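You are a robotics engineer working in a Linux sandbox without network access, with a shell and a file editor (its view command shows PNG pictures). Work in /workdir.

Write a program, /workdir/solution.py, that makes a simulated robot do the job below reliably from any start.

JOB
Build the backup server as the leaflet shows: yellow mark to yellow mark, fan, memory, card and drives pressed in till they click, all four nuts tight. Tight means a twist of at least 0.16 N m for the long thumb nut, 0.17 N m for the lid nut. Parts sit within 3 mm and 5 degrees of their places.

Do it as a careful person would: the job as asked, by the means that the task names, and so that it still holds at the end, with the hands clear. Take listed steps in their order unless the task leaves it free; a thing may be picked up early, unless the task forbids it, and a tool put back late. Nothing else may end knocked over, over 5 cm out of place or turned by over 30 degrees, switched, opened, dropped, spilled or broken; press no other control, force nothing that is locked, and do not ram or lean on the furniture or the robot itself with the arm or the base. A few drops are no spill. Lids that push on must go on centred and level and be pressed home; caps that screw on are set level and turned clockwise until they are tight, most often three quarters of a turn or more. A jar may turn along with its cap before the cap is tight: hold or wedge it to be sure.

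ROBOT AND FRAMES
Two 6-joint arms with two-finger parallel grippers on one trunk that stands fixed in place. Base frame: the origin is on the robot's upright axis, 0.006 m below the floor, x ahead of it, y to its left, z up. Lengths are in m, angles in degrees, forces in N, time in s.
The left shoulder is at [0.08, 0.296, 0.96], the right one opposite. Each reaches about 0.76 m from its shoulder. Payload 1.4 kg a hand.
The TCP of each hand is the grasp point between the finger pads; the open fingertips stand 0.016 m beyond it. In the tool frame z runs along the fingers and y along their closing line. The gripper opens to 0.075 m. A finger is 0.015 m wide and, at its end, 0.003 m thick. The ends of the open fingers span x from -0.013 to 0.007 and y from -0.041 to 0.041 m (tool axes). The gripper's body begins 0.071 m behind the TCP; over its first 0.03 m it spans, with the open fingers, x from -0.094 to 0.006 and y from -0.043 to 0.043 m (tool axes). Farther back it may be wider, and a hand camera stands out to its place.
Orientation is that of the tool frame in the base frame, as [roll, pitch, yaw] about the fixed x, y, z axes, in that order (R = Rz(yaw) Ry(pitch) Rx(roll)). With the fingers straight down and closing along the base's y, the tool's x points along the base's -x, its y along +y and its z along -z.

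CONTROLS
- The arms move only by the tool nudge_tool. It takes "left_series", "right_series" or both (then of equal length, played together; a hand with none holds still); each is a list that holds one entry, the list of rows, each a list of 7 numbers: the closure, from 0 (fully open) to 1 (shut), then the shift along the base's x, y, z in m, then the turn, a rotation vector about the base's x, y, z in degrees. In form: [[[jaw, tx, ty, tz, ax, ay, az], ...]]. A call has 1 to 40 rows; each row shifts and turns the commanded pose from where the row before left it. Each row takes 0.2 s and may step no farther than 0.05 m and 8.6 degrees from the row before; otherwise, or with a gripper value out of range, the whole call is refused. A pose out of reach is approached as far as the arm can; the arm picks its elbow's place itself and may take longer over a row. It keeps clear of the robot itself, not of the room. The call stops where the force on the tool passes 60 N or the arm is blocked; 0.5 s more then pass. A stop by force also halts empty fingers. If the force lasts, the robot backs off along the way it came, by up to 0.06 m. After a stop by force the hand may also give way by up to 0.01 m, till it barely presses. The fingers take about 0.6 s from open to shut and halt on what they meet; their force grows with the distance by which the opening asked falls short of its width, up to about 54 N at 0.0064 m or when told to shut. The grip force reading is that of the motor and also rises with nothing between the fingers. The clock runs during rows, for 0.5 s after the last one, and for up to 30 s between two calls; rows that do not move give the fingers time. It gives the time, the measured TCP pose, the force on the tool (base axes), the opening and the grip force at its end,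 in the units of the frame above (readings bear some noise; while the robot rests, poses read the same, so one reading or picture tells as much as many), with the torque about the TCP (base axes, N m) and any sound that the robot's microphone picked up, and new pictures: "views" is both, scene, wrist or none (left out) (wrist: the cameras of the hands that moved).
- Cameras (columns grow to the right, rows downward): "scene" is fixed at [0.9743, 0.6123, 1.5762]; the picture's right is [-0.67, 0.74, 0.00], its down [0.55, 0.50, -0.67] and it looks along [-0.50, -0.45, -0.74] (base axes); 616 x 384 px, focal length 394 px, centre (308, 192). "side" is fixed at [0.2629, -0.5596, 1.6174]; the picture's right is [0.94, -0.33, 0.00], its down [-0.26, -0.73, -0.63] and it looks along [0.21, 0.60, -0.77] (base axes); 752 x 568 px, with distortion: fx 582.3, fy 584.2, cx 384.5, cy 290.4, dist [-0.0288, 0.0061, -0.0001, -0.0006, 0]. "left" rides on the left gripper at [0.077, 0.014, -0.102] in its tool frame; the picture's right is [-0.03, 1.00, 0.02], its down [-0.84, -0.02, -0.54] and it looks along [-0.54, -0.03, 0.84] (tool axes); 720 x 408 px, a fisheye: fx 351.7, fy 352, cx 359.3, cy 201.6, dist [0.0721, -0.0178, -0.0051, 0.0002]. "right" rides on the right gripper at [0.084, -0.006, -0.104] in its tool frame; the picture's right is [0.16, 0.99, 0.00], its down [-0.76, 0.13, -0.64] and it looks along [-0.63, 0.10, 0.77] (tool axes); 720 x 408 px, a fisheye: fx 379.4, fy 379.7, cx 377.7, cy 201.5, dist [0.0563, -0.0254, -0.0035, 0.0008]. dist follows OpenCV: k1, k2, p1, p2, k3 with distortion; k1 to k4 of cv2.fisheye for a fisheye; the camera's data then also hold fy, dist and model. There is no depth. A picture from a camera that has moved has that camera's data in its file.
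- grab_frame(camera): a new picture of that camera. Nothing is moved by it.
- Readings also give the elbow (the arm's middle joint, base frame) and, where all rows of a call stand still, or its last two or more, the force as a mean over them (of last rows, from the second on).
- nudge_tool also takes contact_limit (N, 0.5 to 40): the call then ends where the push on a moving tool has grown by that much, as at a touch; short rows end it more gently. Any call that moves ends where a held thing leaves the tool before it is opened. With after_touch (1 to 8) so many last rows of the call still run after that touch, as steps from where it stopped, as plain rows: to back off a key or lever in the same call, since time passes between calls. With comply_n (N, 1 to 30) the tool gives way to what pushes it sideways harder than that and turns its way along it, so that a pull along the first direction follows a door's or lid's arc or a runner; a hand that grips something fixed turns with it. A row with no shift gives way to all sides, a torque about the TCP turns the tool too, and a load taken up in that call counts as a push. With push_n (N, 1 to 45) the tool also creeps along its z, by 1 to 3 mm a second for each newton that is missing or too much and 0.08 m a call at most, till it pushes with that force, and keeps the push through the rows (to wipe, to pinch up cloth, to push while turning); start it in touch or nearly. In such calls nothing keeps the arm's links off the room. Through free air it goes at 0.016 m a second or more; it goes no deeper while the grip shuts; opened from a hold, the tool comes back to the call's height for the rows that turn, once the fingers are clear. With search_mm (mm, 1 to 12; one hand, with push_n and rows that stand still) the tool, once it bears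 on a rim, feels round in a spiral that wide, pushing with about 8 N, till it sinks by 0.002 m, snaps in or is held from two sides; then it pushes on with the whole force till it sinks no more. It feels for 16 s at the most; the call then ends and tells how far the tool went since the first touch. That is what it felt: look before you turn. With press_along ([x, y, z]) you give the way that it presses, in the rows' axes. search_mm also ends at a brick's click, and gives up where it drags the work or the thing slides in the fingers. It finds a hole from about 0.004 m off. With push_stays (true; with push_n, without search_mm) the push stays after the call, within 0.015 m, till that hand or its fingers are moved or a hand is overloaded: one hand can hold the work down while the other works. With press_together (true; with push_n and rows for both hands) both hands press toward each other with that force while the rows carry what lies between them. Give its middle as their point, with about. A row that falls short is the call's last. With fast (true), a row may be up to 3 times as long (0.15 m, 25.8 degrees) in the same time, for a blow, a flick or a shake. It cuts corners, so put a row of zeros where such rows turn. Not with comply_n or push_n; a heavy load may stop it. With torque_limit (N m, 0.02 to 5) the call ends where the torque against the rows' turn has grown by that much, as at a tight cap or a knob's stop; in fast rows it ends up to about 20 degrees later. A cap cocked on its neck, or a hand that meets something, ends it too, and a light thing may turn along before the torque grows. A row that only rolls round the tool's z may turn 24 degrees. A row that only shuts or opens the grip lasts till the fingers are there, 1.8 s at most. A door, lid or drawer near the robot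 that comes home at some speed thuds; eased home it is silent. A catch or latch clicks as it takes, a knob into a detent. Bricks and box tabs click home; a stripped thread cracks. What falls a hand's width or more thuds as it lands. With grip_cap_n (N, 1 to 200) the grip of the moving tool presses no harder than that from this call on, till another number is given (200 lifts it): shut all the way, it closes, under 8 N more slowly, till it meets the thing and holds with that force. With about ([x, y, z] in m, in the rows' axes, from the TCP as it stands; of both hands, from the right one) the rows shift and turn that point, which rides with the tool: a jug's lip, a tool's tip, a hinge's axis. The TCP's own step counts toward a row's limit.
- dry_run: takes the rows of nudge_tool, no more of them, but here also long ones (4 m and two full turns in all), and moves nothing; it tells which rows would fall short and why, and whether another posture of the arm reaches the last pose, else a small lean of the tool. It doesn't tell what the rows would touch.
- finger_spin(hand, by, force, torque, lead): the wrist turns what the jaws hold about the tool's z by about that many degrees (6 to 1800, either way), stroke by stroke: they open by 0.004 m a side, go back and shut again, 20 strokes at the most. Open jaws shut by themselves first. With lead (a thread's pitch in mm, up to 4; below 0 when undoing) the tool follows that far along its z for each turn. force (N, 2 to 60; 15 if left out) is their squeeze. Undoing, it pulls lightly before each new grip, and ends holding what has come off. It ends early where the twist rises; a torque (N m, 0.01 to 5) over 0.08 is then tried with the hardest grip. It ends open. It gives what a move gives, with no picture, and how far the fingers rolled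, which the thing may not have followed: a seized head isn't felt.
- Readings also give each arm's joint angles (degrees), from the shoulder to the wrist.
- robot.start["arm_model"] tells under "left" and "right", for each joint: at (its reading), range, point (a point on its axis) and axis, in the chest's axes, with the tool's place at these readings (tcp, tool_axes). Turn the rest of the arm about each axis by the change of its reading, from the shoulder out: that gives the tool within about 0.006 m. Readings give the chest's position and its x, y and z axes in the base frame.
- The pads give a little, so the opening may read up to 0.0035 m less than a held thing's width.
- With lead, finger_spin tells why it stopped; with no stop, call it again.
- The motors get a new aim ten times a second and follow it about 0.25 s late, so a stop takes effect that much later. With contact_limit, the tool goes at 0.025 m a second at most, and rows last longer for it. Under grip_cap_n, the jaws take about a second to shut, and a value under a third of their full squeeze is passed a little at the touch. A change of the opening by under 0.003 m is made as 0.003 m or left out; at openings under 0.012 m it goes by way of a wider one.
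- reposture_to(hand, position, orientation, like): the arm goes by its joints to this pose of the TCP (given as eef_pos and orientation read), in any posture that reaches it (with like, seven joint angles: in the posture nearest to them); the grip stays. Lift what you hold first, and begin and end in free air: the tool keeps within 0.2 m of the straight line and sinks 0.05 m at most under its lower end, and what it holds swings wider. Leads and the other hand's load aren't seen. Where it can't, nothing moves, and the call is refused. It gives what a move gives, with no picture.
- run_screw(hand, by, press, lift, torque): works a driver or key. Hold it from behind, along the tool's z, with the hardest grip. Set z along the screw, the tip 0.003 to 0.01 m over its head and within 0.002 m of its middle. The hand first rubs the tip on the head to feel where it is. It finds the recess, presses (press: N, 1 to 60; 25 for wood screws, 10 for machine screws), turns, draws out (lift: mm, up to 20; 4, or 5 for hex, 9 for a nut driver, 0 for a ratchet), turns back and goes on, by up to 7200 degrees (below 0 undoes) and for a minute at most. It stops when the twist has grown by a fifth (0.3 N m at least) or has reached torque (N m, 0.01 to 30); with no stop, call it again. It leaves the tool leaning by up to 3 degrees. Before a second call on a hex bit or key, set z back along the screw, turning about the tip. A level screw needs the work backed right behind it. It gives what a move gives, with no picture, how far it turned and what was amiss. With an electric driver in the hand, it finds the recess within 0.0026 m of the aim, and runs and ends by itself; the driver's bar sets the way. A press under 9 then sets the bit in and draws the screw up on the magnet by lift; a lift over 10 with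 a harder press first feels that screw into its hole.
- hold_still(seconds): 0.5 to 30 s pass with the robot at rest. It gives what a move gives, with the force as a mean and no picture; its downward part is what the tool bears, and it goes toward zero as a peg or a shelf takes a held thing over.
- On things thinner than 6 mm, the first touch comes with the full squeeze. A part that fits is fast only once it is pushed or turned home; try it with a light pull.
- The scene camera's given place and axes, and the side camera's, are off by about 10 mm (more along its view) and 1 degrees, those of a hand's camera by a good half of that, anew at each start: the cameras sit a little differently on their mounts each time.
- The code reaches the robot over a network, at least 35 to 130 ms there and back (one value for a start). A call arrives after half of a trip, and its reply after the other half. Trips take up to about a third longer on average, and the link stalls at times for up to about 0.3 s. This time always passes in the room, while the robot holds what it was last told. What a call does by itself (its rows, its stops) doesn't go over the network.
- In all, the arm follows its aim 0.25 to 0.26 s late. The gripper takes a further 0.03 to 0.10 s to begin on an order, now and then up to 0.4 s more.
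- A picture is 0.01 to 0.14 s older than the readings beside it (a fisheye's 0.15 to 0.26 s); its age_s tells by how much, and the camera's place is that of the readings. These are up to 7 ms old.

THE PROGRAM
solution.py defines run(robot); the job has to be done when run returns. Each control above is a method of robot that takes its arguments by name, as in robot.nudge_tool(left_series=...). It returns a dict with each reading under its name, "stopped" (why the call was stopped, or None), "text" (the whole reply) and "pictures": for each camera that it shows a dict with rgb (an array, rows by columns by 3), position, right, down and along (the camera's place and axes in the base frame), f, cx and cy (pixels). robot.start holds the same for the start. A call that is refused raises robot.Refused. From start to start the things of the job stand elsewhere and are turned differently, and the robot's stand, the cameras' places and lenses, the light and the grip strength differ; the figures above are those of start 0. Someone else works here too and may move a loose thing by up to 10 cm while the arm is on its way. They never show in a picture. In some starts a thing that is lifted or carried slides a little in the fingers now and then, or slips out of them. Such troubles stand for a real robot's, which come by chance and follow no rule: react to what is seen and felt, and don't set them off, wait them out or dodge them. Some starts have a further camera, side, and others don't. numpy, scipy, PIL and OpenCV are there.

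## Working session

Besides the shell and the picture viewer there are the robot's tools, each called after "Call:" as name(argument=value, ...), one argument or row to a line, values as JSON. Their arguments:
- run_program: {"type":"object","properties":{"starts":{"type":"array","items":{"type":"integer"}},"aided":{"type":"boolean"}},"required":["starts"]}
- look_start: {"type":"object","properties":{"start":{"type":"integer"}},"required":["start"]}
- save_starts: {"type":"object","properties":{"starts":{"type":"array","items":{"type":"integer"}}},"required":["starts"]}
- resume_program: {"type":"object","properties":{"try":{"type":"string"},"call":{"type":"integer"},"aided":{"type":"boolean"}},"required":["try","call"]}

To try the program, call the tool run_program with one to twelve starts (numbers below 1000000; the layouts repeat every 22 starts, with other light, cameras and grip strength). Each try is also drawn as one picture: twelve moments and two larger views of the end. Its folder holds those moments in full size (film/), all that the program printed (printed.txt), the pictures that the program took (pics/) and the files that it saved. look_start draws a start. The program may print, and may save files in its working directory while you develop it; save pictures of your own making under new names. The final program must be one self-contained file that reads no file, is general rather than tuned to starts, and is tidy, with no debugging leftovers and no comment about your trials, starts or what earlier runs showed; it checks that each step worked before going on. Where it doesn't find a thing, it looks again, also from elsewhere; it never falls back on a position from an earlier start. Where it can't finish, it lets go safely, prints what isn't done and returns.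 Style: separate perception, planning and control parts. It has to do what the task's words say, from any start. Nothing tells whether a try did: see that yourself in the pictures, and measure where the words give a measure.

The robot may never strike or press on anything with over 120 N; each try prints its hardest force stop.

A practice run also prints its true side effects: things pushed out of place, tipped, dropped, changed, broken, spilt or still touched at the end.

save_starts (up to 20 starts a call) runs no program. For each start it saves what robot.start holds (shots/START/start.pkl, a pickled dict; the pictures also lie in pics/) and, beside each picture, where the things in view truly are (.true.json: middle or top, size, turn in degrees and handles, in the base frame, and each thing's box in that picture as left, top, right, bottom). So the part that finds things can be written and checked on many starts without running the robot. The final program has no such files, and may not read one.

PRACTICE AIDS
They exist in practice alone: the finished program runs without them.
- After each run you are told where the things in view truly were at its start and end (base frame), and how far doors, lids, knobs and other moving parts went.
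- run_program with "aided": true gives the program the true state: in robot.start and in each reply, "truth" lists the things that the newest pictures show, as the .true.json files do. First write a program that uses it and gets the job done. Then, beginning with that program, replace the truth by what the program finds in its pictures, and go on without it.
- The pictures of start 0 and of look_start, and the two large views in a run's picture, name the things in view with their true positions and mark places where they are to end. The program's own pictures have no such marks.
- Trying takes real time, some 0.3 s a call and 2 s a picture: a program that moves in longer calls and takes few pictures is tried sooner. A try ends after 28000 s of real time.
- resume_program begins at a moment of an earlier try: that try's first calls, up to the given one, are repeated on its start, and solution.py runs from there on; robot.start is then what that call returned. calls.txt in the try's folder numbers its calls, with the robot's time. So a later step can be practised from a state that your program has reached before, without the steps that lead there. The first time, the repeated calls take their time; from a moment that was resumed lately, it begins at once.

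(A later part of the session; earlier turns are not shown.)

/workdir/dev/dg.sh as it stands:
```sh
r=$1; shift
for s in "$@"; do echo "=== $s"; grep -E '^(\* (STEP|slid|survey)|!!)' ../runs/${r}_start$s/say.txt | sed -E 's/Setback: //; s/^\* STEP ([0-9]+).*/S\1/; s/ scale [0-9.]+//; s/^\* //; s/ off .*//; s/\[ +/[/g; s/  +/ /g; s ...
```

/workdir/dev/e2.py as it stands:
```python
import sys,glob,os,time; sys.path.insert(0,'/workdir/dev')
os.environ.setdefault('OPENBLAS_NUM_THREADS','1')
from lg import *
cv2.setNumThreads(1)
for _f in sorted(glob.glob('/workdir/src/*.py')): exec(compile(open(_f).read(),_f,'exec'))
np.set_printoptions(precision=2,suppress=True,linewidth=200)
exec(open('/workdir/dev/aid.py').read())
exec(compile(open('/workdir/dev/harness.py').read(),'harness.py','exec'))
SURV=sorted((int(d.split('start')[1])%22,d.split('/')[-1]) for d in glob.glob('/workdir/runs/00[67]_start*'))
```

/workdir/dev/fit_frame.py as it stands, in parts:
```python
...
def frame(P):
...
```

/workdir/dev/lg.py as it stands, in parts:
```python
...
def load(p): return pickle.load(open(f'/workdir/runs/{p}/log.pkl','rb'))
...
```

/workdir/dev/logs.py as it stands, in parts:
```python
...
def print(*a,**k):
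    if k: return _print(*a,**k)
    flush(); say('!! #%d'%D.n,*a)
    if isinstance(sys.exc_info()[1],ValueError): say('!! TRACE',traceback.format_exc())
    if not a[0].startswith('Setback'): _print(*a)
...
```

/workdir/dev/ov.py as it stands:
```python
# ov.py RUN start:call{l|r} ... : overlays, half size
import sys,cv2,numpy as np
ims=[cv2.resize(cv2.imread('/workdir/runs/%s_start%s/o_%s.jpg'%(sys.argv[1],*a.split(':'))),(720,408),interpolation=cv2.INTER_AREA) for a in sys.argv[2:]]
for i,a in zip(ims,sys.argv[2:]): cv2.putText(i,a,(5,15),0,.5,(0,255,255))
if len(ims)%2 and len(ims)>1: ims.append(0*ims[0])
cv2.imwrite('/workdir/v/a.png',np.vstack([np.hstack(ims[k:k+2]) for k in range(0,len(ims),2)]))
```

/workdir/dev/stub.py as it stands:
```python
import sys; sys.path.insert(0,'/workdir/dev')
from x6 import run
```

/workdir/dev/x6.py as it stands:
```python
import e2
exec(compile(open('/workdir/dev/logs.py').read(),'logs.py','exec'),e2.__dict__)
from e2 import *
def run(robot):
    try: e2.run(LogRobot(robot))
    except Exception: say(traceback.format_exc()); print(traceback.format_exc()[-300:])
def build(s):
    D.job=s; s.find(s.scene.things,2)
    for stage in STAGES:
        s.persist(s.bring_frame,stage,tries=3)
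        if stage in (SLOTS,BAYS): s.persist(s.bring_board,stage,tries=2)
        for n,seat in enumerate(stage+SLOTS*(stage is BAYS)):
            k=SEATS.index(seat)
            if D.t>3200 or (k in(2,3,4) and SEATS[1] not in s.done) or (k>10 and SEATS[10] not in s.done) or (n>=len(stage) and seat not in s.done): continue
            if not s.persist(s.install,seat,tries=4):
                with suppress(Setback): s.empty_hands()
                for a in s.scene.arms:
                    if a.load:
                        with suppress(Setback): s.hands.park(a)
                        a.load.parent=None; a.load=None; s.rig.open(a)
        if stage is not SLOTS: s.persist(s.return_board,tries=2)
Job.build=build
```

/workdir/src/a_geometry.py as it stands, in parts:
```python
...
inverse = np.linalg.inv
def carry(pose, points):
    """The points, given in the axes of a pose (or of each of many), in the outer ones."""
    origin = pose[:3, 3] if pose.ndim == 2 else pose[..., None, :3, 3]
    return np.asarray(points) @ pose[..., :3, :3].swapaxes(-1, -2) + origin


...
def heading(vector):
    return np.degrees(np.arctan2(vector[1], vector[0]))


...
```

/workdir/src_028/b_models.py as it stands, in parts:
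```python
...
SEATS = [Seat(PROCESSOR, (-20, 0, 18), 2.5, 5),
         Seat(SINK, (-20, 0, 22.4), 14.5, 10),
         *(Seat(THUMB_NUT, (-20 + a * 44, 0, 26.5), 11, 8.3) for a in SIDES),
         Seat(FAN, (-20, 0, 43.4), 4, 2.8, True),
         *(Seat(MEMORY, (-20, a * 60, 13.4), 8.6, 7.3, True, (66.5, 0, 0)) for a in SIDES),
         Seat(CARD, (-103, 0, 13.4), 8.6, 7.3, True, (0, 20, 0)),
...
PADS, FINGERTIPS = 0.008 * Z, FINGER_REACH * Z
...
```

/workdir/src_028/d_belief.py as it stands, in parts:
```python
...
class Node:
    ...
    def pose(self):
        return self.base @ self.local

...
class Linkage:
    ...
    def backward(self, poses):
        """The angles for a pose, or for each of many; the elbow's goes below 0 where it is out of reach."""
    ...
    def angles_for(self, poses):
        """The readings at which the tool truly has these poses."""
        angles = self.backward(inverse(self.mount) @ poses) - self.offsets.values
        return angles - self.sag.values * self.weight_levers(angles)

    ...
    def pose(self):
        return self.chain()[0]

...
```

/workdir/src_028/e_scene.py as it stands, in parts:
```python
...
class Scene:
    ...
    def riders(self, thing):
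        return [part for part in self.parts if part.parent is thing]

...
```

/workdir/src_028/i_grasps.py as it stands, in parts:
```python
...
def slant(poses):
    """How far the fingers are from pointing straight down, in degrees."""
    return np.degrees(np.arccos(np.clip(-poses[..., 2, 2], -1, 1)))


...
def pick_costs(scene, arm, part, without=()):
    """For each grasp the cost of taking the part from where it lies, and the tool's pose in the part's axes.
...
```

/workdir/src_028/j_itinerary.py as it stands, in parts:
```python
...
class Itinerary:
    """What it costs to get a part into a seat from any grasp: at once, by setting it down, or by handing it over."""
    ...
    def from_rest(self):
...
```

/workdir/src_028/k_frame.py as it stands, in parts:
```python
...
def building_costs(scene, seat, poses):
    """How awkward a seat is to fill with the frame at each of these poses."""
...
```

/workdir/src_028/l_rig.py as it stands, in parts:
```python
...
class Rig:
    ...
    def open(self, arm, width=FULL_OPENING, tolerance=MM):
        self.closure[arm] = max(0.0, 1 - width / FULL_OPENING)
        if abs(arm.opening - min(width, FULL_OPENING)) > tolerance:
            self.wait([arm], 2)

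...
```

```bash
cd /workdir; ls runs/028_start201/ runs/028_start201/film; ls runs/028_start201/pics | grep png | tail -150 | tr '\n' ' ' | sed 's/.png//g; s/_left/l/g; s/_right/r/g'; tail -5 runs/028_start201/calls.txt | cut -c1-200; sed -n 1,193p src/k_frame.py
```

```text
runs/028_start201/:
calls.txt
film
film.png
pics
printed.txt
solution.py

runs/028_start201/film:
00_0s.png
01_71s.png
02_113s.png
03_158s.png
04_222s.png
05_309s.png
06_385s.png
07_534s.png
08_730s.png
09_903s.png
10_1055s.png
11_1184s.png
131r 135l 153l 156r 160r 169r 173l 173r 175l 175r 176l 176r 181l 181r 189l 189r 193l 193r 197r 203r 210r 213l 213r 215l 215r 216l 216r 222l 222r 228l 228r 232l 232r 236r 318r 329r 341r 356r 361r 363r 369r 379r 381r 382r 389r 391r 394r 404r 407l 407r 410l 410r 411l 411r 416l 416r 421l 421r 427l 427r 435l 435r 439l 439r 442l 514l 524l 536l 550l 553l 557r 560r 568r 571l 571r 575l 575r 576l 576r 581l 581r 587l 587r 590l 590r 601l 601r 606l 606r 614r 619r 630r 633l 633r 637l 637r 638l 638r 644l 644r 649l 649r 654l 654r 661l 661r 668l 668r 675l 675r 683l 683r 687l 687r 690l 695l 715l 715r 717l 717r 719l 719r 721l 721r 723l 723r 725l 725r 727l 727r 729l 729r 732l 739l 753l 753r 755l 755r 757l 757r 759l 759r 761l 761r 763l 763r 765l 765r 768l 768r 711 1169.1 s nudge_tool
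712 1172.9 s nudge_tool
713 1173.7 s nudge_tool
714 1181.9 s nudge_tool
715 1183.8 s nudge_tool


# =============================================================================
# Planning: where the frame and the parts board have to stand
# =============================================================================

FRAME_BLOCK = Model([box(130, 98, (0, 110), BLACK)], spacing=500)
HOPELESS = 45.0


def footprint_gaps(thing, poses, body):
    """How far, seen from above, an oblong thing at each of the poses stays from a body (below 0: overlap)."""
    half = thing.kind.model.corners.max(0) * thing.scale
    hull = ConvexHull(carry(body.pose, body.model.corners * body.scale)[:, :2])
    own = carry(poses, [half * (a, b, 0) for a, b in pairs(SIDES, SIDES)])[..., :2]
    theirs = carry(inverse(poses), np.pad(hull.points[hull.vertices], ((0, 0), (0, 1))))
    return np.maximum((own @ hull.equations[:, :2].T + hull.equations[:, 2]).min(-2).max(-1),
                      (np.maximum(theirs.min(-2), -theirs.max(-2)) - half)[..., :2].max(-1))


def least_costs(poses, choices):
    """For each pose of a thing the cost of the best choice: an arm, tool poses in the thing's axes, and their own costs."""
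    least = np.full(len(poses), HOPELESS)
    for arm, tools, costs in choices:
        for tool, cost in zip(tools[costs < HOPELESS], costs[costs < HOPELESS]):
            better = least > cost
            least[better] = np.minimum(least[better], cost + 1.6 * strain(arm, poses[better] @ tool))
    return least


def building_costs(scene, seat, poses):
    """How awkward a seat is to fill with the frame at each of these poses."""
    part, choices = scene.parts[SEATS.index(seat)], []
    server = [scene.frame] + [rider for rider in scene.riders(scene.frame) if rider.kind is not seat.kind
                              or separation(rider.pose, scene.seat_pose(seat)) > 0.01]
    for arm in scene.arms:
        grasps, widths, costs = grasps_for(arm, part)
        fetching = DETOUR * (6 if part.kind is LID else 1 if part.kind in DETOURS[STAND] else 2)
        if part.found and (part.kind is LID or len(part.kind.twins) == 1):
            fetching = np.minimum(pick_costs(scene, arm, part, server)[0], fetching)
        elif part.middle[1] * arm.side > 0:
            fetching = 0
        costs = costs + fetching + leverage_costs(seat, grasps) + part.kind.round * (slant(grasps) / 10.5) ** 3
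        tools = scene.seat_pose(seat) @ part.kind.twins[::3 if part.kind.round else 1, None] @ grasps
        costs = crowding_costs(arm, tools, costs, widths + RELEASE_SPREAD, [thing.body() for thing in server], 3 * MM)
        choices.append((arm, inverse(scene.frame.pose) @ shift(z=0.01) @ tools, costs))
    return least_costs(poses, choices)


def fetching_costs(scene, part, poses):
    """How awkward a part is to take with the parts board at each of these poses, be it on the board or behind it."""
    if part.parent is scene.board:
        itineraries, choices = [Itinerary(scene, part, seat) for seat in SEATS if seat.kind is part.kind], []
        for arm in scene.arms:
            grasps = grasps_all_round(arm, part).poses
            onward = np.mean([np.minimum(way.direct[arm], 2 * DETOUR + min(way.least, 15)) for way in itineraries], 0)
            choices.append((arm, part.local @ grasps, onward + np.square(slant(part.pose @ grasps) / 25)))
        return least_costs(poses, choices)
    arm, riders = scene.arms[int(part.middle[1] < 0)], scene.riders(scene.board)
    for reaching in pick_costs, rake_costs:
        costs, holds = reaching(scene, arm, part, [scene.board, *riders])
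        if np.isfinite(costs.min()):
            break
    tools = scene.board.pose @ inverse(poses) @ part.pose @ holds[costs.argmin()]
    hindered = hand_gaps(arm, tools, FULL_OPENING, [thing.body() for thing in (scene.board, *riders)]) < 0.012
    return np.minimum(np.where(hindered, reaching(scene, arm, part)[0].min(), costs.min()), HOPELESS)


def swept(way):
    """The poses all along a way over the table."""
    legs = [between(a, b, int(separation(a, b, 0.15) / 0.012) + 1) for a, b in zip(way, way[1:])]
    return np.concatenate(legs)


def in_the_way(scene, way):
    """The loose parts that the frame would run into, or end up crowding."""
    def crowded(part):
        room = footprint_gaps(scene.frame, np.array([way[0], *swept(way)]), part.body())
        return room.min() < min(room[0] - 2 * MM, 0.018 if part.parent is scene.table else 0.003)

    return [part for part in scene.loose_parts() if part is not scene.lid and crowded(part)]


def sliding_ways(scene, thing, obstacles, overhang, costs_at):
    """Poses through which a thing can slide to where it costs less, the best first, with how the cost changes.

    It may brush against the large things, but keeps off the small parts, the leaflet and the table's edge."""
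    cells, start = np.moveaxis(np.mgrid[-24:11, -16:17, -18:19], 0, -1), (24, 16, 18)
    poses = turn(Z, 6 * cells[..., 2]) @ thing.pose
    poses[..., :3, 3] = thing.pose[:3, 3] + cells * (0.01, 0.01, 0)
    safety = np.minimum(overhang - scene.overhang(carry(poses, thing.kind.model.corners * thing.scale)).max(-1),
                        footprint_gaps(thing, poses, scene.leaflet_body()) - 0.012)
    allowed, room = safety > min(safety[start] - MM, 0), NEAR
    for other in (other for other in obstacles if other.found):
        gap = footprint_gaps(thing, poses, other.body())
        room = np.minimum(room, gap)
        if other in scene.parts and other is not scene.lid:
            allowed &= gap > min(gap[start] - MM, 0.025)
    tolls = np.where(allowed, 0.25 * np.exp(-room / (5 * MM)), np.inf)
    neighbours = np.moveaxis(np.mgrid[-1:2, -1:2, -1:2], 0, -1)
    strides, efforts = 0.12 * norm(neighbours * (1, 1, 3)), np.where(cells.any(-1), np.inf, 0)
    for _ in range(45):
        efforts = np.minimum(efforts, tolls + grey_erosion(efforts, structure=-strides, mode='nearest'))
    goals = np.argwhere((efforts < HOPELESS) & (room > 0.003) & (safety > 0) & (cells.sum(-1) % 2 == 1))
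    staying, *costs = costs_at(np.array([thing.pose, *poses[tuple(goals.T)]]))
    changes = costs + efforts[tuple(goals.T)] - staying
    for index in np.argsort(changes):
        path = [goals[index]]
        while tuple(path[-1]) != start:
            options = np.clip(path[-1] + neighbours[strides > 0], 0, np.array(efforts.shape) - 1)
            path.append(options[(efforts[tuple(options.T)] + strides[strides > 0]).argmin()])
        yield changes[index], [thing.pose] + [poses[tuple(cell)] for cell in path[:-1:2][::-1]]


def first_leg(way):
    """As much of a way as the hands can do in one hold."""
    turns = np.abs([np.degrees(step_between(way[0], pose)[5]) for pose in way])
    return way if turns.max() < 50 else way[:np.argmax(turns > turns.max() / 2 - 4) + 1]


def frame_way(scene, stage):
    """The frame's way to where the arms do this stage best, and the later ones well; none if it stands well enough."""
    def costs_at(poses):
        costs = sum((1 if seat in stage else 0.5) * building_costs(scene, seat, poses) for seat in SEATS[SEATS.index(stage[0]):])
        return costs + HOPELESS * (scene.overhang(carry(poses, FRAME.model.corners * scene.scale)).max(-1) > 5 * MM)

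    ways = itertools.islice(sliding_ways(scene, scene.frame, (scene.board, scene.lid_board, scene.lid), -0.012, costs_at), 40)
    return cheapest([(-4, []), *((cost + sum(2 if part.kind.round else 4 for part in in_the_way(scene, way)), way)
                                 for cost, way in ways)])[1]


def board_way(scene, seats):
    """The parts board's way to where the parts for these seats are within easy reach; none if they are."""
    board = scene.board
    parts = [part for part in scene.loose_parts() if any(part.kind is seat.kind for seat in seats)]
    obstacles = [thing for thing in scene.things if thing.parent is scene.table and thing is not board]
    handles = [(arm, *sliding_grasps(scene, arm, board)[::2]) for arm in scene.arms]
    outwards = scene.edge[:3, 1] * np.sign((board.middle - scene.frame.middle) @ scene.edge[:3, 1])

    def costs_at(poses):
        turning, moving = (poses - board.pose)[:, :3, 0], (poses - board.pose)[:, :3, 3]
        upheaval = 15 * norm(moving) + 6 * norm(turning) + HOPELESS * (moving @ outwards > 0.08)
        return upheaval + 0.5 * least_costs(poses, handles) + sum(fetching_costs(scene, part, poses) for part in parts)

    return cheapest([(-6, []), *itertools.islice(sliding_ways(scene, board, obstacles, 0.06, costs_at), 1)])[1]


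def way_aside(scene, part, way, hold=None):
    """The hold (unless it is given) and the resting pose with which a part is best put out of the frame's way."""
    bodies = scene.bodies(without=[part]) + [Body(FRAME_BLOCK, pose, scene.scale) for pose in swept(way)[::-4]]
    options, takers = [(np.inf, None, None)], {arm: grasps_all_round(arm, part) for arm in scene.arms}
    takers = {arm: grasps._replace(costs=grasps.costs + slant(grasps.poses) / 15) for arm, grasps in takers.items()}
    for arm in [hold.arm] if hold else scene.arms:
        costs, poses = (np.zeros(1), hold.pose[None]) if hold else pick_costs(scene, arm, part)
        best = np.argsort(costs)[:20]
        widths = np.array([hold.width]) if hold else grasps_for(arm, part).widths[best]
        onward, rests = set_down_costs(scene, arm, part, poses[best], widths, takers, bodies)
        options += [(cost, Hold(arm, *grasp), rest) for cost, rest, *grasp in zip(costs[best] + onward, rests, poses[best], widths)]
    cost, hold, rest = cheapest(options)
    if not np.isfinite(cost):
        raise Setback(f'the {part.kind.name} cannot be put out of the way')
    return hold, rest


def sliding_grasps(scene, arm, thing):
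    """The grasps on the frame's posts or the parts board's block, as far as what rides on the thing leaves room."""
    poses, widths, _ = grasps_for(arm, thing)
    poses, riders = poses.copy(), [part.body() for part in scene.riders(thing)]
    poses[:, :2, 3] *= thing.scale / (round(thing.scale * 50) / 50)
    costs = crowding_costs(arm, thing.pose @ poses, np.square((slant(poses) - 15) / 35), widths + 2 * PICK_SPREAD, riders)
    return Grasps(poses, widths, costs)


def sliding_holds(scene, thing, way):
    """Holds by which a thing can be slid all along a way: the frame by two posts, the board by its block."""
    bodies, options = scene.bodies(without=[thing, *scene.riders(thing)]), []
    for arm in scene.arms:
        poses, widths, costs = sliding_grasps(scene, arm, thing)
        costs = scene.varied(costs + holding_costs(arm, np.array(way)[:, None] @ poses, widths + 2 * PICK_SPREAD, bodies, 0.03).max(0))
        options.append([(costs[k], Hold(arm, poses[k], widths[k])) for k in np.argsort(costs)[:40] if np.isfinite(costs[k])])
    if thing is scene.board and any(options):
        return [cheapest(sum(options, []))[1]]

    def cost(choice):
        (left_cost, left), (right_cost, right) = choice
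        return left_cost + right_cost + 10 * abs((way[0] @ (left.pose + right.pose))[1, 3] / 2 - way[0][1, 3])

    for (_, left), (_, right) in sorted(pairs(*options), key=cost):
        if separation(left.pose, right.pose) > 0.1:
            spheres = (arm_spheres(arm, arm.linkage.angles_for(way @ pose), 0.04) for arm, pose, _ in (left, right))
            if min(sphere_gaps(a[None], b + (0, 0, 0, 0.01))[0] for a, b in zip(*spheres)) >= NEAR:
                return [left, right]
    raise Setback(f'no hand gets a hold on the {thing.kind.name}')
```

```bash
cd /workdir/dev; cat > pv.py <<'EOF'
# pv.py RUN_start name... : the program's own pictures, small
import sys,cv2,numpy as np,glob
ims=[]
for a in sys.argv[2:]:
    f='/workdir/runs/%s/pics/%03d_%s.png'%(sys.argv[1],int(a[:-1]),{'l':'left','r':'right'}[a[-1]])
    i=cv2.resize(cv2.imread(f),(540,306),interpolation=cv2.INTER_AREA); i=(255*(i/255.)**.7).astype(np.uint8); cv2.putText(i,a,(5,15),0,.5,(0,255,255)); ims.append(i)
if len(ims)%2 and len(ims)>1: ims.append(0*ims[0])
cv2.imwrite('/workdir/v/a.png',np.vstack([np.hstack(ims[k:k+2]) for k in range(0,len(ims),2)]))
EOF
python pv.py 028_start201 690l 695l 732l 739l; ls ../runs/028_start200/pics | grep png | sort -n | tail -130 | tr '\n' ' ' | sed 's/.png//g; s/_left/l/g; s/_right/r/g'; cp stub.py ../solution.py
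```

```text
1293r 1298l 1298r 1309l 1309r 1312l 1312r 1317l 1319l 1321l 1325l 1327r 1353l 1353r 1357l 1359r 1382l 1382r 1386l 1388r 1413l 1413r 1421l 1421r 1423l 1423r 1425l 1425r 1427l 1427r 1429l 1429r 1431l 1431r 1433l 1433r 1435l 1435r 1438l 1448l 1454l 1454r 1456l 1456r 1458l 1458r 1460l 1460r 1463l 1463r 1465l 1465r 1467l 1467r 1469l 1469r 1472l 1481l 1487l 1487r 1489l 1489r 1491l 1491r 1493l 1493r 1495l 1495r 1497l 1497r 1499l 1499r 1501l 1501r 1504l 1514l 1520l 1520r 1522l 1522r 1524l 1524r 1526l 1526r 1528l 1528r 1530l 1530r 1532l 1532r 1534l 1534r 1537l 1547l 1553l 1553r 1555l 1555r 1557l 1557r 1559l 1559r 1561l 1561r 1563l 1563r 1565l 1565r 1567l 1567r 1571l 1581l 1587l 1587r 1589l 1589r 1591l 1591r 1593l 1593r 1595l 1595r 1597l 1597r 1599l 1599r 1601l 1601r 1604l 1614l 
```

View /workdir/v/a.png

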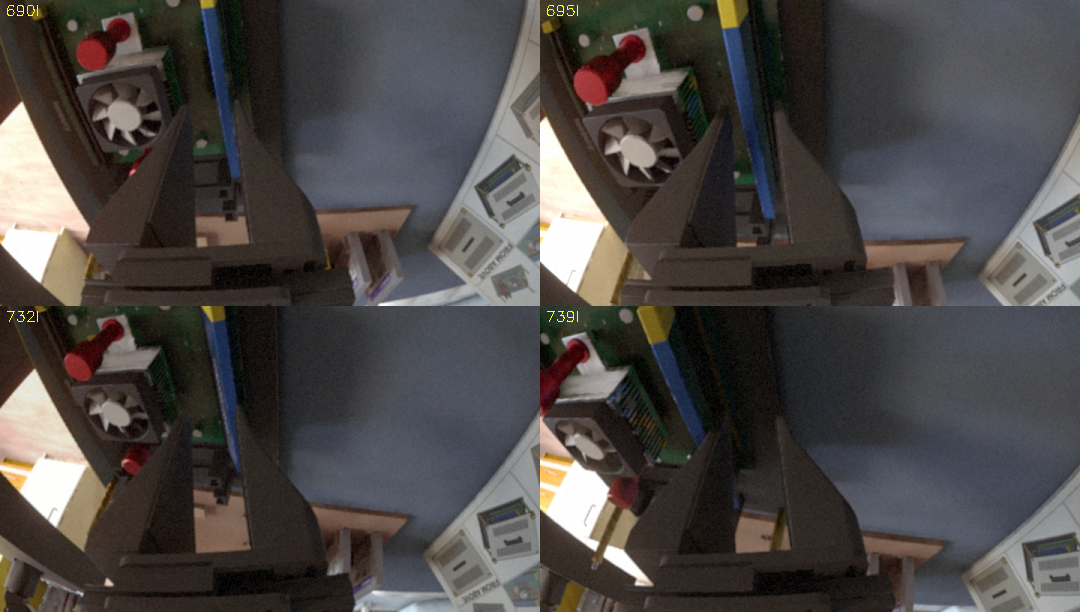

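Call:
run_program(
  starts=[201,200],
  aided=true,
)

```text
start 201: the program ran to its end; ended at 2236 s after 1319 calls; force stops 0; side effects: none; picture: runs/029_start201/film.png
truly, at the start (base frame, m): server frame middle [0.543, 0.057, 0.794], turned -68.0 degrees; processor middle [0.402, -0.137, 0.759], turned -172.0 degrees; heat sink middle [0.375, -0.3, 0.761], turned 79.0 degrees; server lid middle [0.527, 0.359, 0.764], turned -171.0 degrees; long thumb nut middle [0.445, -0.3, 0.769], turned 126.0 degrees; long thumb nut middle [0.538, -0.285, 0.757], turned -115.0 degrees; processor fan middle [0.654, -0.374, 0.749], turned -71.0 degrees; memory module middle [0.464, -0.185, 0.765], turned -91.0 degrees; memory module middle [0.502, -0.185, 0.765], turned -91.0 degrees; network card middle [0.54, -0.185, 0.775], turned 179.0 degrees; backup drive middle [0.58, -0.187, 0.782], turned -1.0 degrees; backup drive middle [0.619, -0.187, 0.782], turned -1.0 degrees; lid nut middle [0.305, 0.348, 0.75], turned -91.0 degrees; lid nut middle [0.32, 0.152, 0.75], turned 14.0 degrees; lid board middle [0.502, 0.346, 0.746], turned -84.0 degrees; server parts board middle [0.502, -0.218, 0.755], turned -91.0 degrees
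truly, at the end (base frame, m): server frame middle [0.389, 0.019, 0.794], turned -91.0 degrees; processor middle [0.39, 0.038, 0.761], turned -91.0 degrees; heat sink middle [0.39, 0.037, 0.775], turned 89.0 degrees; server lid middle [0.39, 0.019, 0.846], turned 89.0 degrees; long thumb nut middle [0.389, -0.003, 0.786], turned -44.0 degrees; long thumb nut middle [0.39, 0.079, 0.787], turned -82.0 degrees; processor fan middle [0.39, 0.037, 0.79], turned -1.0 degrees; memory module middle [0.446, 0.037, 0.771], turned -91.0 degrees; memory module middle [0.333, 0.039, 0.771], turned -91.0 degrees; network card middle [0.391, 0.116, 0.781], turned -91.0 degrees; backup drive middle [0.388, -0.048, 0.786], turned -91.0 degrees; backup drive middle [0.387, -0.076, 0.786], turned 89.0 degrees; lid nut middle [0.309, 0.134, 0.843], turned -6.0 degrees; lid nut middle [0.47, -0.095, 0.843], turned 161.0 degrees; lid board middle [0.502, 0.346, 0.746], turned -84.0 degrees; server parts board middle [0.493, -0.221, 0.755], turned -92.0 degrees
The server is built.

start 200: the program ran to its end; ended at 2745 s after 1617 calls; force stops 0; side effects: none; picture: runs/029_start200/film.png
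truly, at the start (base frame, m): server frame middle [0.589, -0.066, 0.797], turned 138.0 degrees; processor middle [0.362, -0.146, 0.758], turned 169.0 degrees; heat sink middle [0.29, -0.097, 0.752], turned -136.0 degrees; server lid middle [0.748, 0.166, 0.763], turned 142.0 degrees; long thumb nut middle [0.334, -0.32, 0.756], turned 5.0 degrees; long thumb nut middle [0.359, -0.363, 0.756], turned -12.0 degrees; processor fan middle [0.533, -0.461, 0.746], turned -43.0 degrees; memory module middle [0.386, -0.232, 0.764], turned -128.0 degrees; memory module middle [0.419, -0.258, 0.764], turned -128.0 degrees; network card middle [0.453, -0.282, 0.776], turned 142.0 degrees; backup drive middle [0.487, -0.31, 0.784], turned -38.0 degrees; backup drive middle [0.522, -0.337, 0.784], turned -38.0 degrees; lid nut middle [0.491, 0.145, 0.747], turned -94.0 degrees; lid nut middle [0.388, -0.01, 0.747], turned -91.0 degrees; server parts board middle [0.396, -0.286, 0.753], turned -128.0 degrees
truly, at the end (base frame, m): server frame middle [0.516, 0.015, 0.797], turned 43.0 degrees; processor middle [0.5, 0.0, 0.76], turned 43.0 degrees; heat sink middle [0.5, 0.001, 0.775], turned 43.0 degrees; server lid middle [0.739, 0.188, 0.763], turned 140.0 degrees; long thumb nut middle [0.466, -0.032, 0.789], turned -58.0 degrees; long thumb nut middle [0.534, 0.032, 0.788], turned -6.0 degrees; processor fan middle [0.501, 0.001, 0.792], turned 133.0 degrees; memory module middle [0.456, 0.047, 0.771], turned 43.0 degrees; memory module middle [0.544, -0.046, 0.771], turned 43.0 degrees; network card middle [0.435, -0.061, 0.782], turned 44.0 degrees; backup drive middle [0.571, 0.067, 0.788], turned -137.0 degrees; backup drive middle [0.595, 0.089, 0.788], turned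 -137.0 degrees; lid nut middle [0.388, -0.226, 0.756], turned -63.0 degrees; lid nut middle [0.418, -0.412, 0.756], turned 150.0 degrees; server parts board middle [0.392, -0.284, 0.753], turned -127.0 degrees
Not done: server lid, lid nut, lid nut.
```

```bash
cd /workdir/dev; grep -n "def best_hold" -A10 ../src/j*.py; cat > tt.py <<'EOF'
from x6 import *
import builtins,json; print=builtins.print
j,D.truth=pickle.load(open(glob.glob('/workdir/runs/029_start201/ck_p4_*')[0],'rb')); sc=j.scene; a=sc.arms[0]
for n in (683,687,690,695,732,739):
    p=json.load(open('/workdir/runs/028_start201/pics/%d_left.json'%n)); c=np.eye(4); c[:3,:3]=np.array([p['right'],p['down'],p['along']]).T; c[:3,3]=p['position']
    T=c@inverse(a.camera.local); print(n,T[:3,3].round(3),a.linkage.backward(T).round(),slant(T).round())
EOF
python tt.py; sed -n '636,660p;684,692p' ../runs/028_start201/calls.txt | awk '{printf "%s:%s ",$1,$2}'; echo; sh dg.sh 029 201 200; grep -n "STEP 10" -A40 ../runs/029_start200/say.txt | grep -v checkpoint | cut -c1-150
```

```text
194:    def best_hold(self):
195-        """The hold that is best in the seat itself."""
196-        if not np.isfinite(self.least):
197-            raise Setback(f'no hand gets to the {self.part.kind.name} in its seat')
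198-        arm = min(self.direct, key=lambda arm: self.direct[arm].min())
199-        best = self.scene.varied(self.direct[arm]).argmin()
200-        return Hold(arm, self.grasps[arm].poses[best], self.grasps[arm].widths[best])
201-
202-    def from_rest(self):
203-        starts = {}
204-        for arm in self.scene.arms:
683 [0.4  0.22 0.87] [  16.   35.  125.   -8.   72. -103.] 74.0
687 [0.4  0.22 0.87] [  16.   35.  125.   -8.   72. -103.] 74.0
690 [0.43 0.07 0.82] [-36.  56.  45.  84.   2.  48.] 5.0
695 [0.43 0.07 0.79] [-35.  62.  41.  84.   4.  48.] 8.0
732 [0.44 0.07 0.82] [-29.  62.  33.  93.  17.  54.] 19.0
739 [0.46 0.06 0.79] [-29.  72.  22.  94.  18.  54.] 20.0
636:1017.8 637:1026.3 638:1027.1 639:1028.3 640:1029.1 641:1030.2 642:1031.0 643:1031.8 644:1032.9 645:1033.8 646:1034.5 647:1035.3 648:1036.2 649:1037.2 650:1038.2 651:1039.0 652:1040.2 653:1041.6 654:1042.8 655:1044.0 656:1045.4 657:1046.4 658:1052.0 659:1053.1 660:1054.7 684:1115.8 685:1116.5 686:1117.4 687:1118.2 688:1119.1 689:1119.8 690:1120.6 691:1121.6 692:1123.0 
=== 201
survey #16 nut:(5, 90, 0);slid #74 frame [0.55 0.04 -69.39] [0.39 0.01 -93.39];S0;S1;S2;S3;S4;S5;!! #621 memory module does not go into its slot.;S6;S7;slid #877 board [0.49 -0.23 -92.83] [0.43 -0.26 -92.83];S8;S9;S5;S6;S7;slid #1003 board [0.43 -0.26 -93.06] [0.49 -0.23 -92.83];S10;S11;S12;!! #1169 fingers do not get round lid nut.;!! #1200 lid nut has been moved.;survey #1222;!! #1319 The server is built.;
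=== 200
survey #16;slid #99 frame [0.57 -0.08 136.72] [0.48 -0.07 142.72];slid #128 frame [0.49 -0.07 143.07] [0.47 -0.06 143.07];S0;S1;S2;S3;S4;slid #649 board [0.38 -0.3 -128.58] [0.36 -0.37 -116.58];S5;S6;S7;S8;S9;S5;S6;S7;slid #1123 board [0.36 -0.36 -115.15] [0.38 -0.3 -128.58];slid #1180 frame [0.47 -0.06 143.35] [0.52 -0.03 83.35];slid #1212 frame [0.52 -0.03 86.68] [0.5 -0.02 56.68];slid #1239 frame [0.49 -0. 64.26] [0.5 -0.01 34.26];slid #1269 frame [0.51 -0.02 35.16] [0.51 -0.01 35.16];S10;!! #1269 no server lid was within reach.;survey #1289;slid #1323 frame [0.51 -0.02 35.12] [0.51 -0.01 35.12];slid #1351 frame [0.51 -0.02 35.01] [0.5 0.01 41.01];slid #1381 frame [0.5 0.01 41.99] [0.5 0.02 41.99];slid #1410 frame [0.5 0.01 42.16] [0.5 0.02 42.16];!! #1420 no server lid was within reach.;survey #1442;slid #1476 frame [0.5 0.01 42.15] [0.5 0.02 42.15];slid #1507 frame [0.5 0.01 42.29] [0.5 0.02 42.29];slid #1538 frame [0.5 0.01 42.18] [0.5 0.02 42.18];slid #1569 frame [0.5 0.01 42.4 ] [0.5 0.02 42.4 ];!! #1581 no server lid was within reach.;survey #1603;!! #1614 no server lid was within reach.;!! #1617 Not done: server lid, lid nut, lid nut.;
589:* STEP 10 server lid
590-!! #1269 Setback: no server lid was within reach.
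591-* survey #1289 scale 1.062
593-  #1293 look l:frame 0.82/123 d2.4
594-  #1295 look r:frame 0.80/227 d1.3
595-  #1321 look l:frame 0.77/112 d9.7 r:frame 0.73/258 d3.1
596-* slid #1323 frame [ 0.51 -0.02 35.12] [ 0.51 -0.01 35.12] off [  3. -10.  -0.]
597-  #1325 look l:frame 0.89/155 d1.9
598-  #1327 look r:frame 0.74/224 d3.2
599-  #1349 look l:frame 0.88/140 d6.4 r:frame 0.71/194 d2.9
600-* slid #1351 frame [ 0.51 -0.02 35.01] [ 0.5   0.01 41.01] off [ 2. -6.  1.]
601-  #1353 look l:frame 0.69/163 d0.7
602-  #1355 look r:frame 0.78/182 d1.4
603-  #1379 look r:frame 0.69/179 d9.6 l:frame 0.72/160 d1.5
604-* slid #1381 frame [ 0.5   0.01 41.99] [ 0.5   0.02 41.99] off [ -0. -10.   0.]
605-  #1383 look l:frame 0.72/168 d1.1
606-  #1385 look r:frame 0.77/173 d1.6
607-  #1408 look l:frame 0.71/138 d10.1 r:frame 0.80/186 d1.5
608-* slid #1410 frame [ 0.5   0.01 42.16] [ 0.5   0.02 42.16] off [  0. -10.  -0.]
609-* rake #1410 lid
610-  #1412 look l:board 1.00/49 d1.0 l:lid 0.99/195 d2.2 l:lid 0.99/195 d0.3
611-  #1420 look l:lid 0.60/185 d22.6
612-* raked [-18.  11.] (20, 2, 0)
613-!! #1420 Setback: no server lid was within reach.
614-   #1441 nudge_tool None | right hand out of reach, approached as far as the arm can: row 5 (row 5: joint 4 at its end (1 is at the shoulder); sho
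615-* survey #1442 scale 1.062
617-  #1446 look l:frame 0.73/166 d1.8
618-  #1448 look r:frame 0.79/199 d1.0
619-  #1474 look r:frame 0.72/191 d9.1 l:frame 0.71/172 d2.2
620-* slid #1476 frame [ 0.5   0.01 42.15] [ 0.5   0.02 42.15] off [  1. -10.   0.]
621-  #1478 look l:frame 0.68/164 d1.2
622-  #1480 look r:frame 0.72/163 d2.5
623-  #1505 look l:frame 0.64/137 d10.4 r:frame 0.67/151 d1.5
624-* slid #1507 frame [ 0.5   0.01 42.29] [ 0.5   0.02 42.29] off [ -0. -10.  -0.]
625-  #1509 look l:frame 0.88/164 d1.7
626-  #1511 look r:frame 0.81/201 d2.0
627-  #1536 look l:frame 0.85/139 d9.3 r:frame 0.78/180 d2.2
628-* slid #1538 frame [ 0.5   0.01 42.18] [ 0.5   0.02 42.18] off [ 1. -9.  0.]
629-  #1540 look l:frame 0.87/215 d0.9
```

```bash
cd /workdir/dev; sed -n 1,82p ../src/j_itinerary.py; sed -n 128,212p ../src/j_itinerary.py; grep -n "def lid_solids" -A12 ../src/b_models.py; python ov.py 029 200:1412l 200:1420l
```

```text
# =============================================================================
# Planning: a part's way to its seat, by way of the table or the other hand if need be
# =============================================================================

DETOUR = 6.0
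SEAT, STAND, LAY, HAND_OVER = 'seat', 'stand', 'lay', 'hand over'
# The cost of the whole way, the hold it begins with, what is done first, and with which twin, resting pose or hold.
Move = namedtuple('Move', 'cost hold action target')
DETOURS = {STAND: (SINK, FAN, LID, THUMB_NUT, LID_NUT), LAY: (THUMB_NUT, LID_NUT), HAND_OVER: (PROCESSOR, SINK, FAN, *ON_EDGE)}
AROUND_HAND = np.moveaxis(np.mgrid[-160:170:6, -110:110:6, -290:80:6], 0, -1).astype(np.float32) * MM


def reach_costs(arm, places):
    """How awkward it is to take hold of something at each of these places from above."""
    tilts = np.arange(0, 60, 8)
    poses = turn(Z, heading((places - arm.linkage.root).T))[:, None] @ turn(Y, 180 - tilts)
    poses[..., :3, 3] = places[:, None] + 0.04 * Z
    return (strain(arm, poses) + np.square(tilts / 16)).min(1)


def resting_poses(scene, part, giver, takers, bodies, lie):
    """Poses in which the giver can leave a part in the open for one of the takers, and how cramped each is."""
    def disc(radius):
        return cv2.getStructuringElement(cv2.MORPH_ELLIPSE, (2 * int(radius / CELL) + 1,) * 2)

    closed, outline = scene.lid.parent is scene.frame, carry(lie, part.kind.model.skin) * (1, 1, 0)
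    server = [thing.body() for thing in (scene.frame, scene.lid) if thing.found and thing is not part and not closed]
    heights = ground(bodies, CHART + scene.table.pose[:3, 3]) + 0.02 * (ground(server, CHART) > 0)
    level = cv2.morphologyEx(heights, cv2.MORPH_GRADIENT, disc(min(outline.max(0)[:2].min(), 0.05) + 0.02)) < 1.5 * MM
    floor = (heights < scene.table.pose[2, 3] + 0.01) & (scene.overhang(CHART) < 0)
    floor |= closed & (abs(heights - scene.lid.pose[2, 3]) < 6 * MM)
    aside, boards = CHART @ scene.edge[:3, 1], [thing.middle @ scene.edge[:3, 1] for thing in scene.things[:3] if thing.found]
    cells = 3 * np.argwhere((level & floor & (aside > min(boards) - 0.1) & (aside < max(boards) + 0.1))[::3, ::3])
    places = (CHART + heights[..., None] * Z)[tuple(cells.T)]
    turns = turn(Z, range(0, 360, 15))
    feet = places[:, None, None] + carry(turns, thinned(outline, 0.012))
    under = np.ravel_multi_index(np.rint((feet - CHART[0, 0]) / CELL).astype(int).T[:2], heights.shape, 'clip').T
    costs = np.exp(np.minimum(scene.overhang(feet).max(-1) / 0.012 + 3, 9))
    for margin, weight in (0.01, 3000), (0.028, 80), (0.055, 25):
        costs += weight * np.maximum(cv2.dilate(heights, disc(margin)).ravel()[under].max(-1) - places[:, 2:] - MM, 0)
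    taking = np.min([reach_costs(arm, places) + grasps.costs.min() for arm, grasps in takers.items()], 0)
    chosen = []
    for index in np.argsort(costs.min(1) + taking + 0.4 * reach_costs(giver, places))[:400]:
        if len(chosen) < 10 and all(norm(places[index] - places[other]) > 0.035 for other in chosen):
            chosen.append(index)
    if not chosen:
        raise Setback(f'there is no room to set the {part.kind.name} down')
    poses = np.array([shift(*places[index]) for index in chosen])[:, None] @ turns @ lie
    return poses.reshape(-1, 4, 4), costs[chosen].ravel()


def set_down_costs(scene, arm, part, poses, widths, takers, bodies, lie=np.eye(4)):
    """For each grasp the least cost of leaving the part for one of the takers' grasps, and the resting pose for that."""
    rests, costs = resting_poses(scene, part, arm, takers, bodies, lie)
    taking = []
    for taker, (grasps, spans, onward) in takers.items():
        onward = onward + np.square(slant(lie @ grasps) / 60)
        best = np.argsort(onward)[:16]
        taking.append(onward[best] + holding_costs(taker, rests[:, None] @ grasps[best], opening_for(spans[best]), bodies, 0.035))
    costs = scene.varied(costs + np.hstack(taking).min(1))
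    rests, costs = (array[costs <= costs.min() + 12] for array in (rests, costs))
    costs = costs[:, None] + holding_costs(arm, rests[:, None] @ poses, widths + PICK_SPREAD, bodies, 0.025, MM)
    return costs.min(0) + np.square(slant(lie @ poses) / 40), rests[costs.argmin(0)]


def grasps_all_round(arm, part):
    """The grasps on a part; those on a round one from four sides."""
    (poses, widths, costs), sides = grasps_for(arm, part), turn(Z, range(0, 360, 90 if part.kind.round else 360))
    return Grasps((sides[:, None] @ poses).reshape(-1, 4, 4), *np.tile([widths, costs], len(sides)))


@lru_cache(maxsize=None)
def room_round(arm):
    """The gap to the half-open hand, at each point of a grid in the tool's axes."""
    room = np.ones(AROUND_HAND.shape[:3], np.float32)
    for sphere in hand_spheres(arm, 24).astype(np.float32):
        room = np.minimum(room, norm(AROUND_HAND - sphere[:3]) - 1.35 * sphere[3])
    return room


        return {arm: meeting_ease(self.scene, arm, grasps.poses) for arm, grasps in self.grasps.items()}

    def handovers(self, arm, poses, ease):
        """The cost of passing the part from each of these grasps to each of the other hand's."""
        other, rows = self.scene.other(arm), []
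        for pose in poses:
            spheres = placed(hand_spheres(other, 24), inverse(pose) @ self.grasps[other].poses)
            cells = np.moveaxis(spheres[..., :3] - AROUND_HAND[0, 0, 0], -1, 0) / (6 * MM)
            rows.append((map_coordinates(room_round(arm), cells, order=1, cval=1) - 1.35 * spheres[..., 3]).min(1))
        choice = ease @ self.ease[other].T
        costs = DETOUR + 8 * np.exp(-np.array(rows) / (7 * MM)) + 1 / (choice + 0.01)
        return np.where((np.array(rows) > 3 * MM) & (choice > 0.1), costs, np.inf)

    @cached_property
    def relayed(self):
        """For each grasp the cost of getting to the seat with up to two handovers."""
        left, right = self.scene.arms
        links, costs = self.handovers(left, self.grasps[left].poses, self.ease[left]), self.direct
        for _ in range(2):
            onward = {left: (links + costs[right]).min(1), right: (links.T + costs[left]).min(1)}
            costs = {arm: np.minimum(self.direct[arm], self.grasps[arm].costs + onward[arm]) for arm in onward}
        return costs

    def handing_over(self, arm, poses, widths):
        """For each grasp the costs of getting to the seat by way of each of the other hand's holds, and these holds."""
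        other = self.scene.other(arm)
        costs = self.handovers(arm, poses, meeting_ease(self.scene, arm, poses)) + self.relayed[other]
        return costs, [[Hold(other, pose, width) for pose, width, _ in zip(*self.grasps[other])]] * len(poses)

    def standing(self, arm, poses, widths):
        """For each grasp the cost of getting to the seat by standing the part somewhere, and the resting pose."""
        takers = {taker: grasps._replace(costs=self.direct[taker] + DETOUR) for taker, grasps in self.grasps.items()}
        return set_down_costs(self.scene, arm, self.part, poses, widths, takers, self.scene.bodies(without=[self.part]))

    def laying(self, arm, poses, widths):
        """The same for a nut that is first laid on its side, so that it can be taken at a slant and then stood up."""
        part, onward = self.part, self.least + 2 * DETOUR + 4
        takers = {taker: grasps._replace(costs=np.where(abs(slant(grasps.poses) - 45) < 6, grasps.costs + onward, np.inf))
                  for taker, grasps in self.grasps.items()}
        radius, _, length = part.kind.model.corners.max(0) * part.scale
        lie, spins = shift(-length / 2, 0, radius) @ turn(Y, 90), turn(Z, -heading(poses[:, :3, 2].T))
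        costs, rests = set_down_costs(self.scene, arm, part, spins @ poses, widths, takers, self.scene.bodies(without=[part]), lie)
        return costs, rests @ spins

    def moves(self, action, arm, grasps):
        """The moves of one sort from these grasps, the best first."""
        poses, widths, costs = grasps
        held = poses if arm.load else inverse([squared(self.part.kind, local) for local in inverse(poses)])
        onward = {SEAT: self.seating, STAND: self.standing, LAY: self.laying, HAND_OVER: self.handing_over}[action]
        further, targets = onward(arm, held, widths)
        costs = costs[:, None] + further.reshape(len(costs), -1)
        for k, way in zip(*np.unravel_index(np.argsort(costs, None)[:min(np.isfinite(costs).sum(), 40)], costs.shape)):
            target = targets[k][way] if action == HAND_OVER else targets[k]
            if action != HAND_OVER or meeting_pose(self.scene, Hold(arm, held[k], widths[k]), target) is not None:
                yield Move(costs[k, way], Hold(arm, poses[k], widths[k]), action, target)

    def best_move(self, starts, reluctance=0):
        """The best first move from any of these grasps, given for each arm. Seating at once costs the reluctance more."""
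        moves = [Move(np.inf, None, None, None)]
        floor = self.least + min((grasps.costs.min() for grasps in starts.values()), default=np.inf)
        for (action, detours), arm in pairs(((SEAT, 0), (STAND, 1.2), (HAND_OVER, 2), (LAY, 3)), starts):
            if cheapest(moves).cost > floor + detours * DETOUR and (action == SEAT or self.part.kind in DETOURS[action]):
                moves += [move._replace(cost=move.cost + reluctance * (action == SEAT))
                          for move in itertools.islice(self.moves(action, arm, starts[arm]), 1)]
        return cheapest(moves)

    def best_hold(self):
        """The hold that is best in the seat itself."""
        if not np.isfinite(self.least):
            raise Setback(f'no hand gets to the {self.part.kind.name} in its seat')
        arm = min(self.direct, key=lambda arm: self.direct[arm].min())
        best = self.scene.varied(self.direct[arm]).argmin()
        return Hold(arm, self.grasps[arm].poses[best], self.grasps[arm].widths[best])

    def from_rest(self):
        starts = {}
        for arm in self.scene.arms:
            costs, poses = pick_costs(self.scene, arm, self.part)
            able = np.isfinite(costs)
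            if able.any():
                starts[arm] = Grasps(poses[able], grasps_for(arm, self.part).widths[able], costs[able])
        return self.best_move(starts)

    def from_hold(self, hold, has_failed):
        return self.best_move({hold.arm: Grasps(hold.pose[None], np.array([hold.width]), np.zeros(1))}, 5 * DETOUR * has_failed)
90:def lid_solids():
91-    solids = [box(130, 98, (0.9, 4), WHITE), box(45.3, 6.5, (17.8, 30), BLACK)]
92-    for a in SIDES:
93-        solids.append(box((a * 34.5, a * 45.3), 5.6, (4, 17.8), BLACK))
94-        solids += [box((x - 1.75, x + 1.75), (a * 33.2, a * 76.8), (4, 4.1), BLACK, plain=abs(x) < 90) for x in range(-90, 91, 10)]
95-    return solids
96-
97-
98-BOARD_THICKNESS = 8
99-
100-
101-def parts_board_solids():
102-    solids = [box(120, 150, (0, BOARD_THICKNESS), WOOD), box((-95, -73), (-117, -95), (8, 16), WOOD, plain=True)]
```

View /workdir/v/a.png

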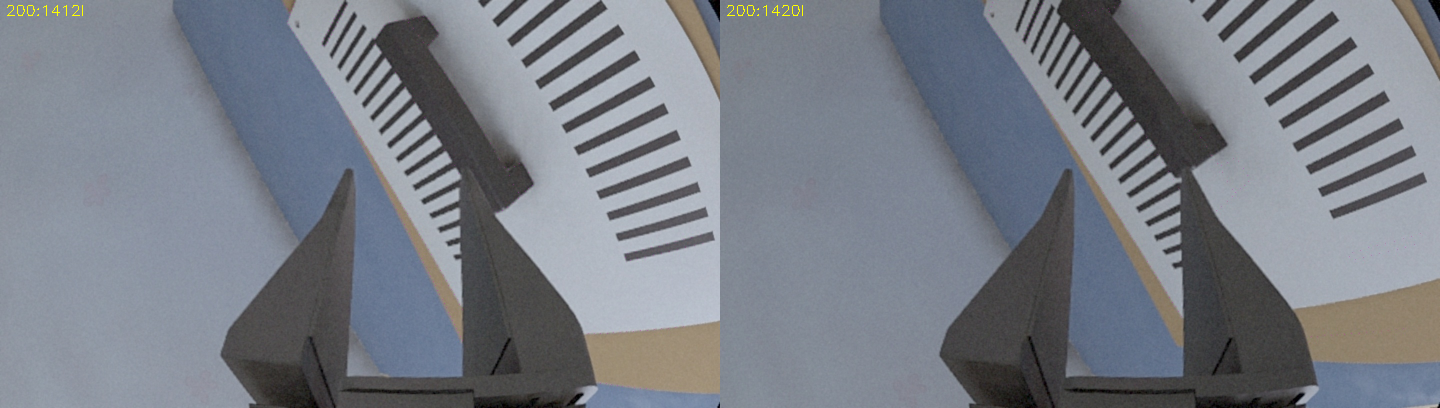

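```bash
cd /workdir/dev; ls ../runs/029_start200/ck_* | xargs -n1 basename | tr '\n' ' '; cat > tt.py <<'EOF'
from x6 import *
import builtins,json; print=builtins.print
for ck in sys.argv[2:]:
    j,D.truth=pickle.load(open('/workdir/runs/%s/ck_%s.pkl'%(sys.argv[1],ck),'rb')); sc=j.scene; a=sc.arms[0]; p=sc.lid
    print(ck,'lid',p.pose[:3,3].round(3),round(heading(p.pose[:,0])),'frame',sc.frame.pose[:2,3].round(3),round(heading(sc.frame.pose[:,0])),'lidboard',sc.lid_board.found and (sc.lid_board.pose[:2,3].round(3),round(heading(sc.lid_board.pose[:,0]))))
    for wo in ([],[sc.frame]+sc.riders(sc.frame)):
        c,P=pick_costs(sc,a,p,wo); k=np.argsort(c)[:5]; print(' pick',np.isfinite(c).sum(),c[k].round(1),slant(P[k]).round(),(1e3*carry(P[k],[FINGERTIPS])[:,0,0]).round(),a.linkage.angles_for(p.pose@P[k[0]]).round())
    it=Itinerary(sc,p,SEATS[10]); print(' direct',it.direct[a][k].round(1),it.least); m=it.from_rest(); print(' move',m.cost,m.action)
    print(' build',[building_costs(sc,s,sc.frame.pose[None]).round(1) for s in CLOSING])
EOF
python tt.py 029_start200 survey_16 $(ls ../runs/029_start200/ | grep -o "preturn_board_11.." ) pbring_frame_1269 survey_1442
```

```text
ck_ov0_142.pkl ck_ov1_233.pkl ck_ov2_299.pkl ck_ov3_416.pkl ck_ov4_605.pkl ck_ov5_664.pkl ck_ov6_720.pkl ck_ov7_930.pkl ck_ov8_977.pkl ck_ov9_1030.pkl ck_p0_217.pkl ck_p10_1616.pkl ck_p1_255.pkl ck_p2_400.pkl ck_p3_590.pkl ck_p4_630.pkl ck_p5_1098.pkl ck_p5_701.pkl ck_p6_1100.pkl ck_p6_915.pkl ck_p7_1102.pkl ck_p7_960.pkl ck_p8_1015.pkl ck_p9_1065.pkl ck_pbring_board_649.pkl ck_pbring_board_960.pkl ck_pbring_frame_1269.pkl ck_pbring_frame_128.pkl ck_pbring_frame_630.pkl ck_pbring_frame_960.pkl ck_preturn_board_1123.pkl ck_preturn_board_1616.pkl ck_preturn_board_630.pkl ck_survey_1289.pkl ck_survey_1442.pkl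 ck_survey_16.pkl ck_survey_1603.pkl survey_16 lid [0.73 0.15 0.75] 141 frame [ 0.57 -0.08] 137 lidboard (array([0.72, 0.16]), 44)
 pick 2 [7.5 7.5 inf inf inf] [46. 46. 20. 40.  0.] [30. 30.  4.  7.  0.] [-8. 73. 31. 29. 13. 24.]
 pick 2 [7.5 7.5 inf inf inf] [46. 46. 20. 40.  0.] [30. 30.  4.  7.  0.] [-8. 73. 31. 29. 13. 24.]
 direct [10.8 10.8  inf  inf  inf] 6.2147867952743905
 move 13.791419605713592 seat
 build [array([18.3]), array([3.4]), array([45.])]
preturn_board_1123 lid [0.74 0.16 0.75] 141 frame [ 0.47 -0.06] 143 lidboard (array([0.73, 0.17]), 44)
 pick 4 [ 7.4  7.4 10.5 10.5  inf] [46. 46. 50. 50.  0.] [30. 30. 30. 30.  0.] [-8. 73. 31. 29. 13. 24.]
 pick 4 [ 7.4  7.4 10.5 10.5  inf] [46. 46. 50. 50.  0.] [30. 30. 30. 30.  0.] [-8. 73. 31. 29. 13. 24.]
 direct [10.8 10.8 12.2 12.2  inf] 0.6333321118679522
 move 13.637301145206798 seat
 build [array([18.1]), array([0.1]), array([45.])]
pbring_frame_1269 lid [0.74 0.16 0.75] 141 frame [ 0.51 -0.02] 35 lidboard (array([0.73, 0.17]), 44)
 pick 4 [ 7.4  7.4 10.5 10.5  inf] [46. 46. 50. 50.  0.] [30. 30. 30. 30.  0.] [-8. 73. 31. 29. 13. 24.]
 pick 4 [ 7.4  7.4 10.5 10.5  inf] [46. 46. 50. 50.  0.] [30. 30. 30. 30.  0.] [-8. 73. 31. 29. 13. 24.]
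 direct [inf inf inf inf inf] 1.9000038702105135
 move inf None
 build [array([27.2]), array([9.1]), array([0.])]
survey_1442 lid [0.73 0.16 0.75] 141 frame [0.5  0.01] 42 lidboard (array([0.73, 0.17]), 44)
 pick 4 [ 8.4  8.8 11.4 12.2  inf] [46. 46. 50. 50.  0.] [30. 30. 30. 30.  0.] [-8. 72. 32. 28. 13. 24.]
 pick 4 [ 8.1  8.6 10.5 10.7  inf] [46. 46. 50. 50.  0.] [30. 30. 30. 30.  0.] [-8. 72. 32. 28. 13. 24.]
 direct [inf inf inf inf inf] 3.218158110156648
 move inf None
 build [array([38.7]), array([8.2]), array([0.])]
```

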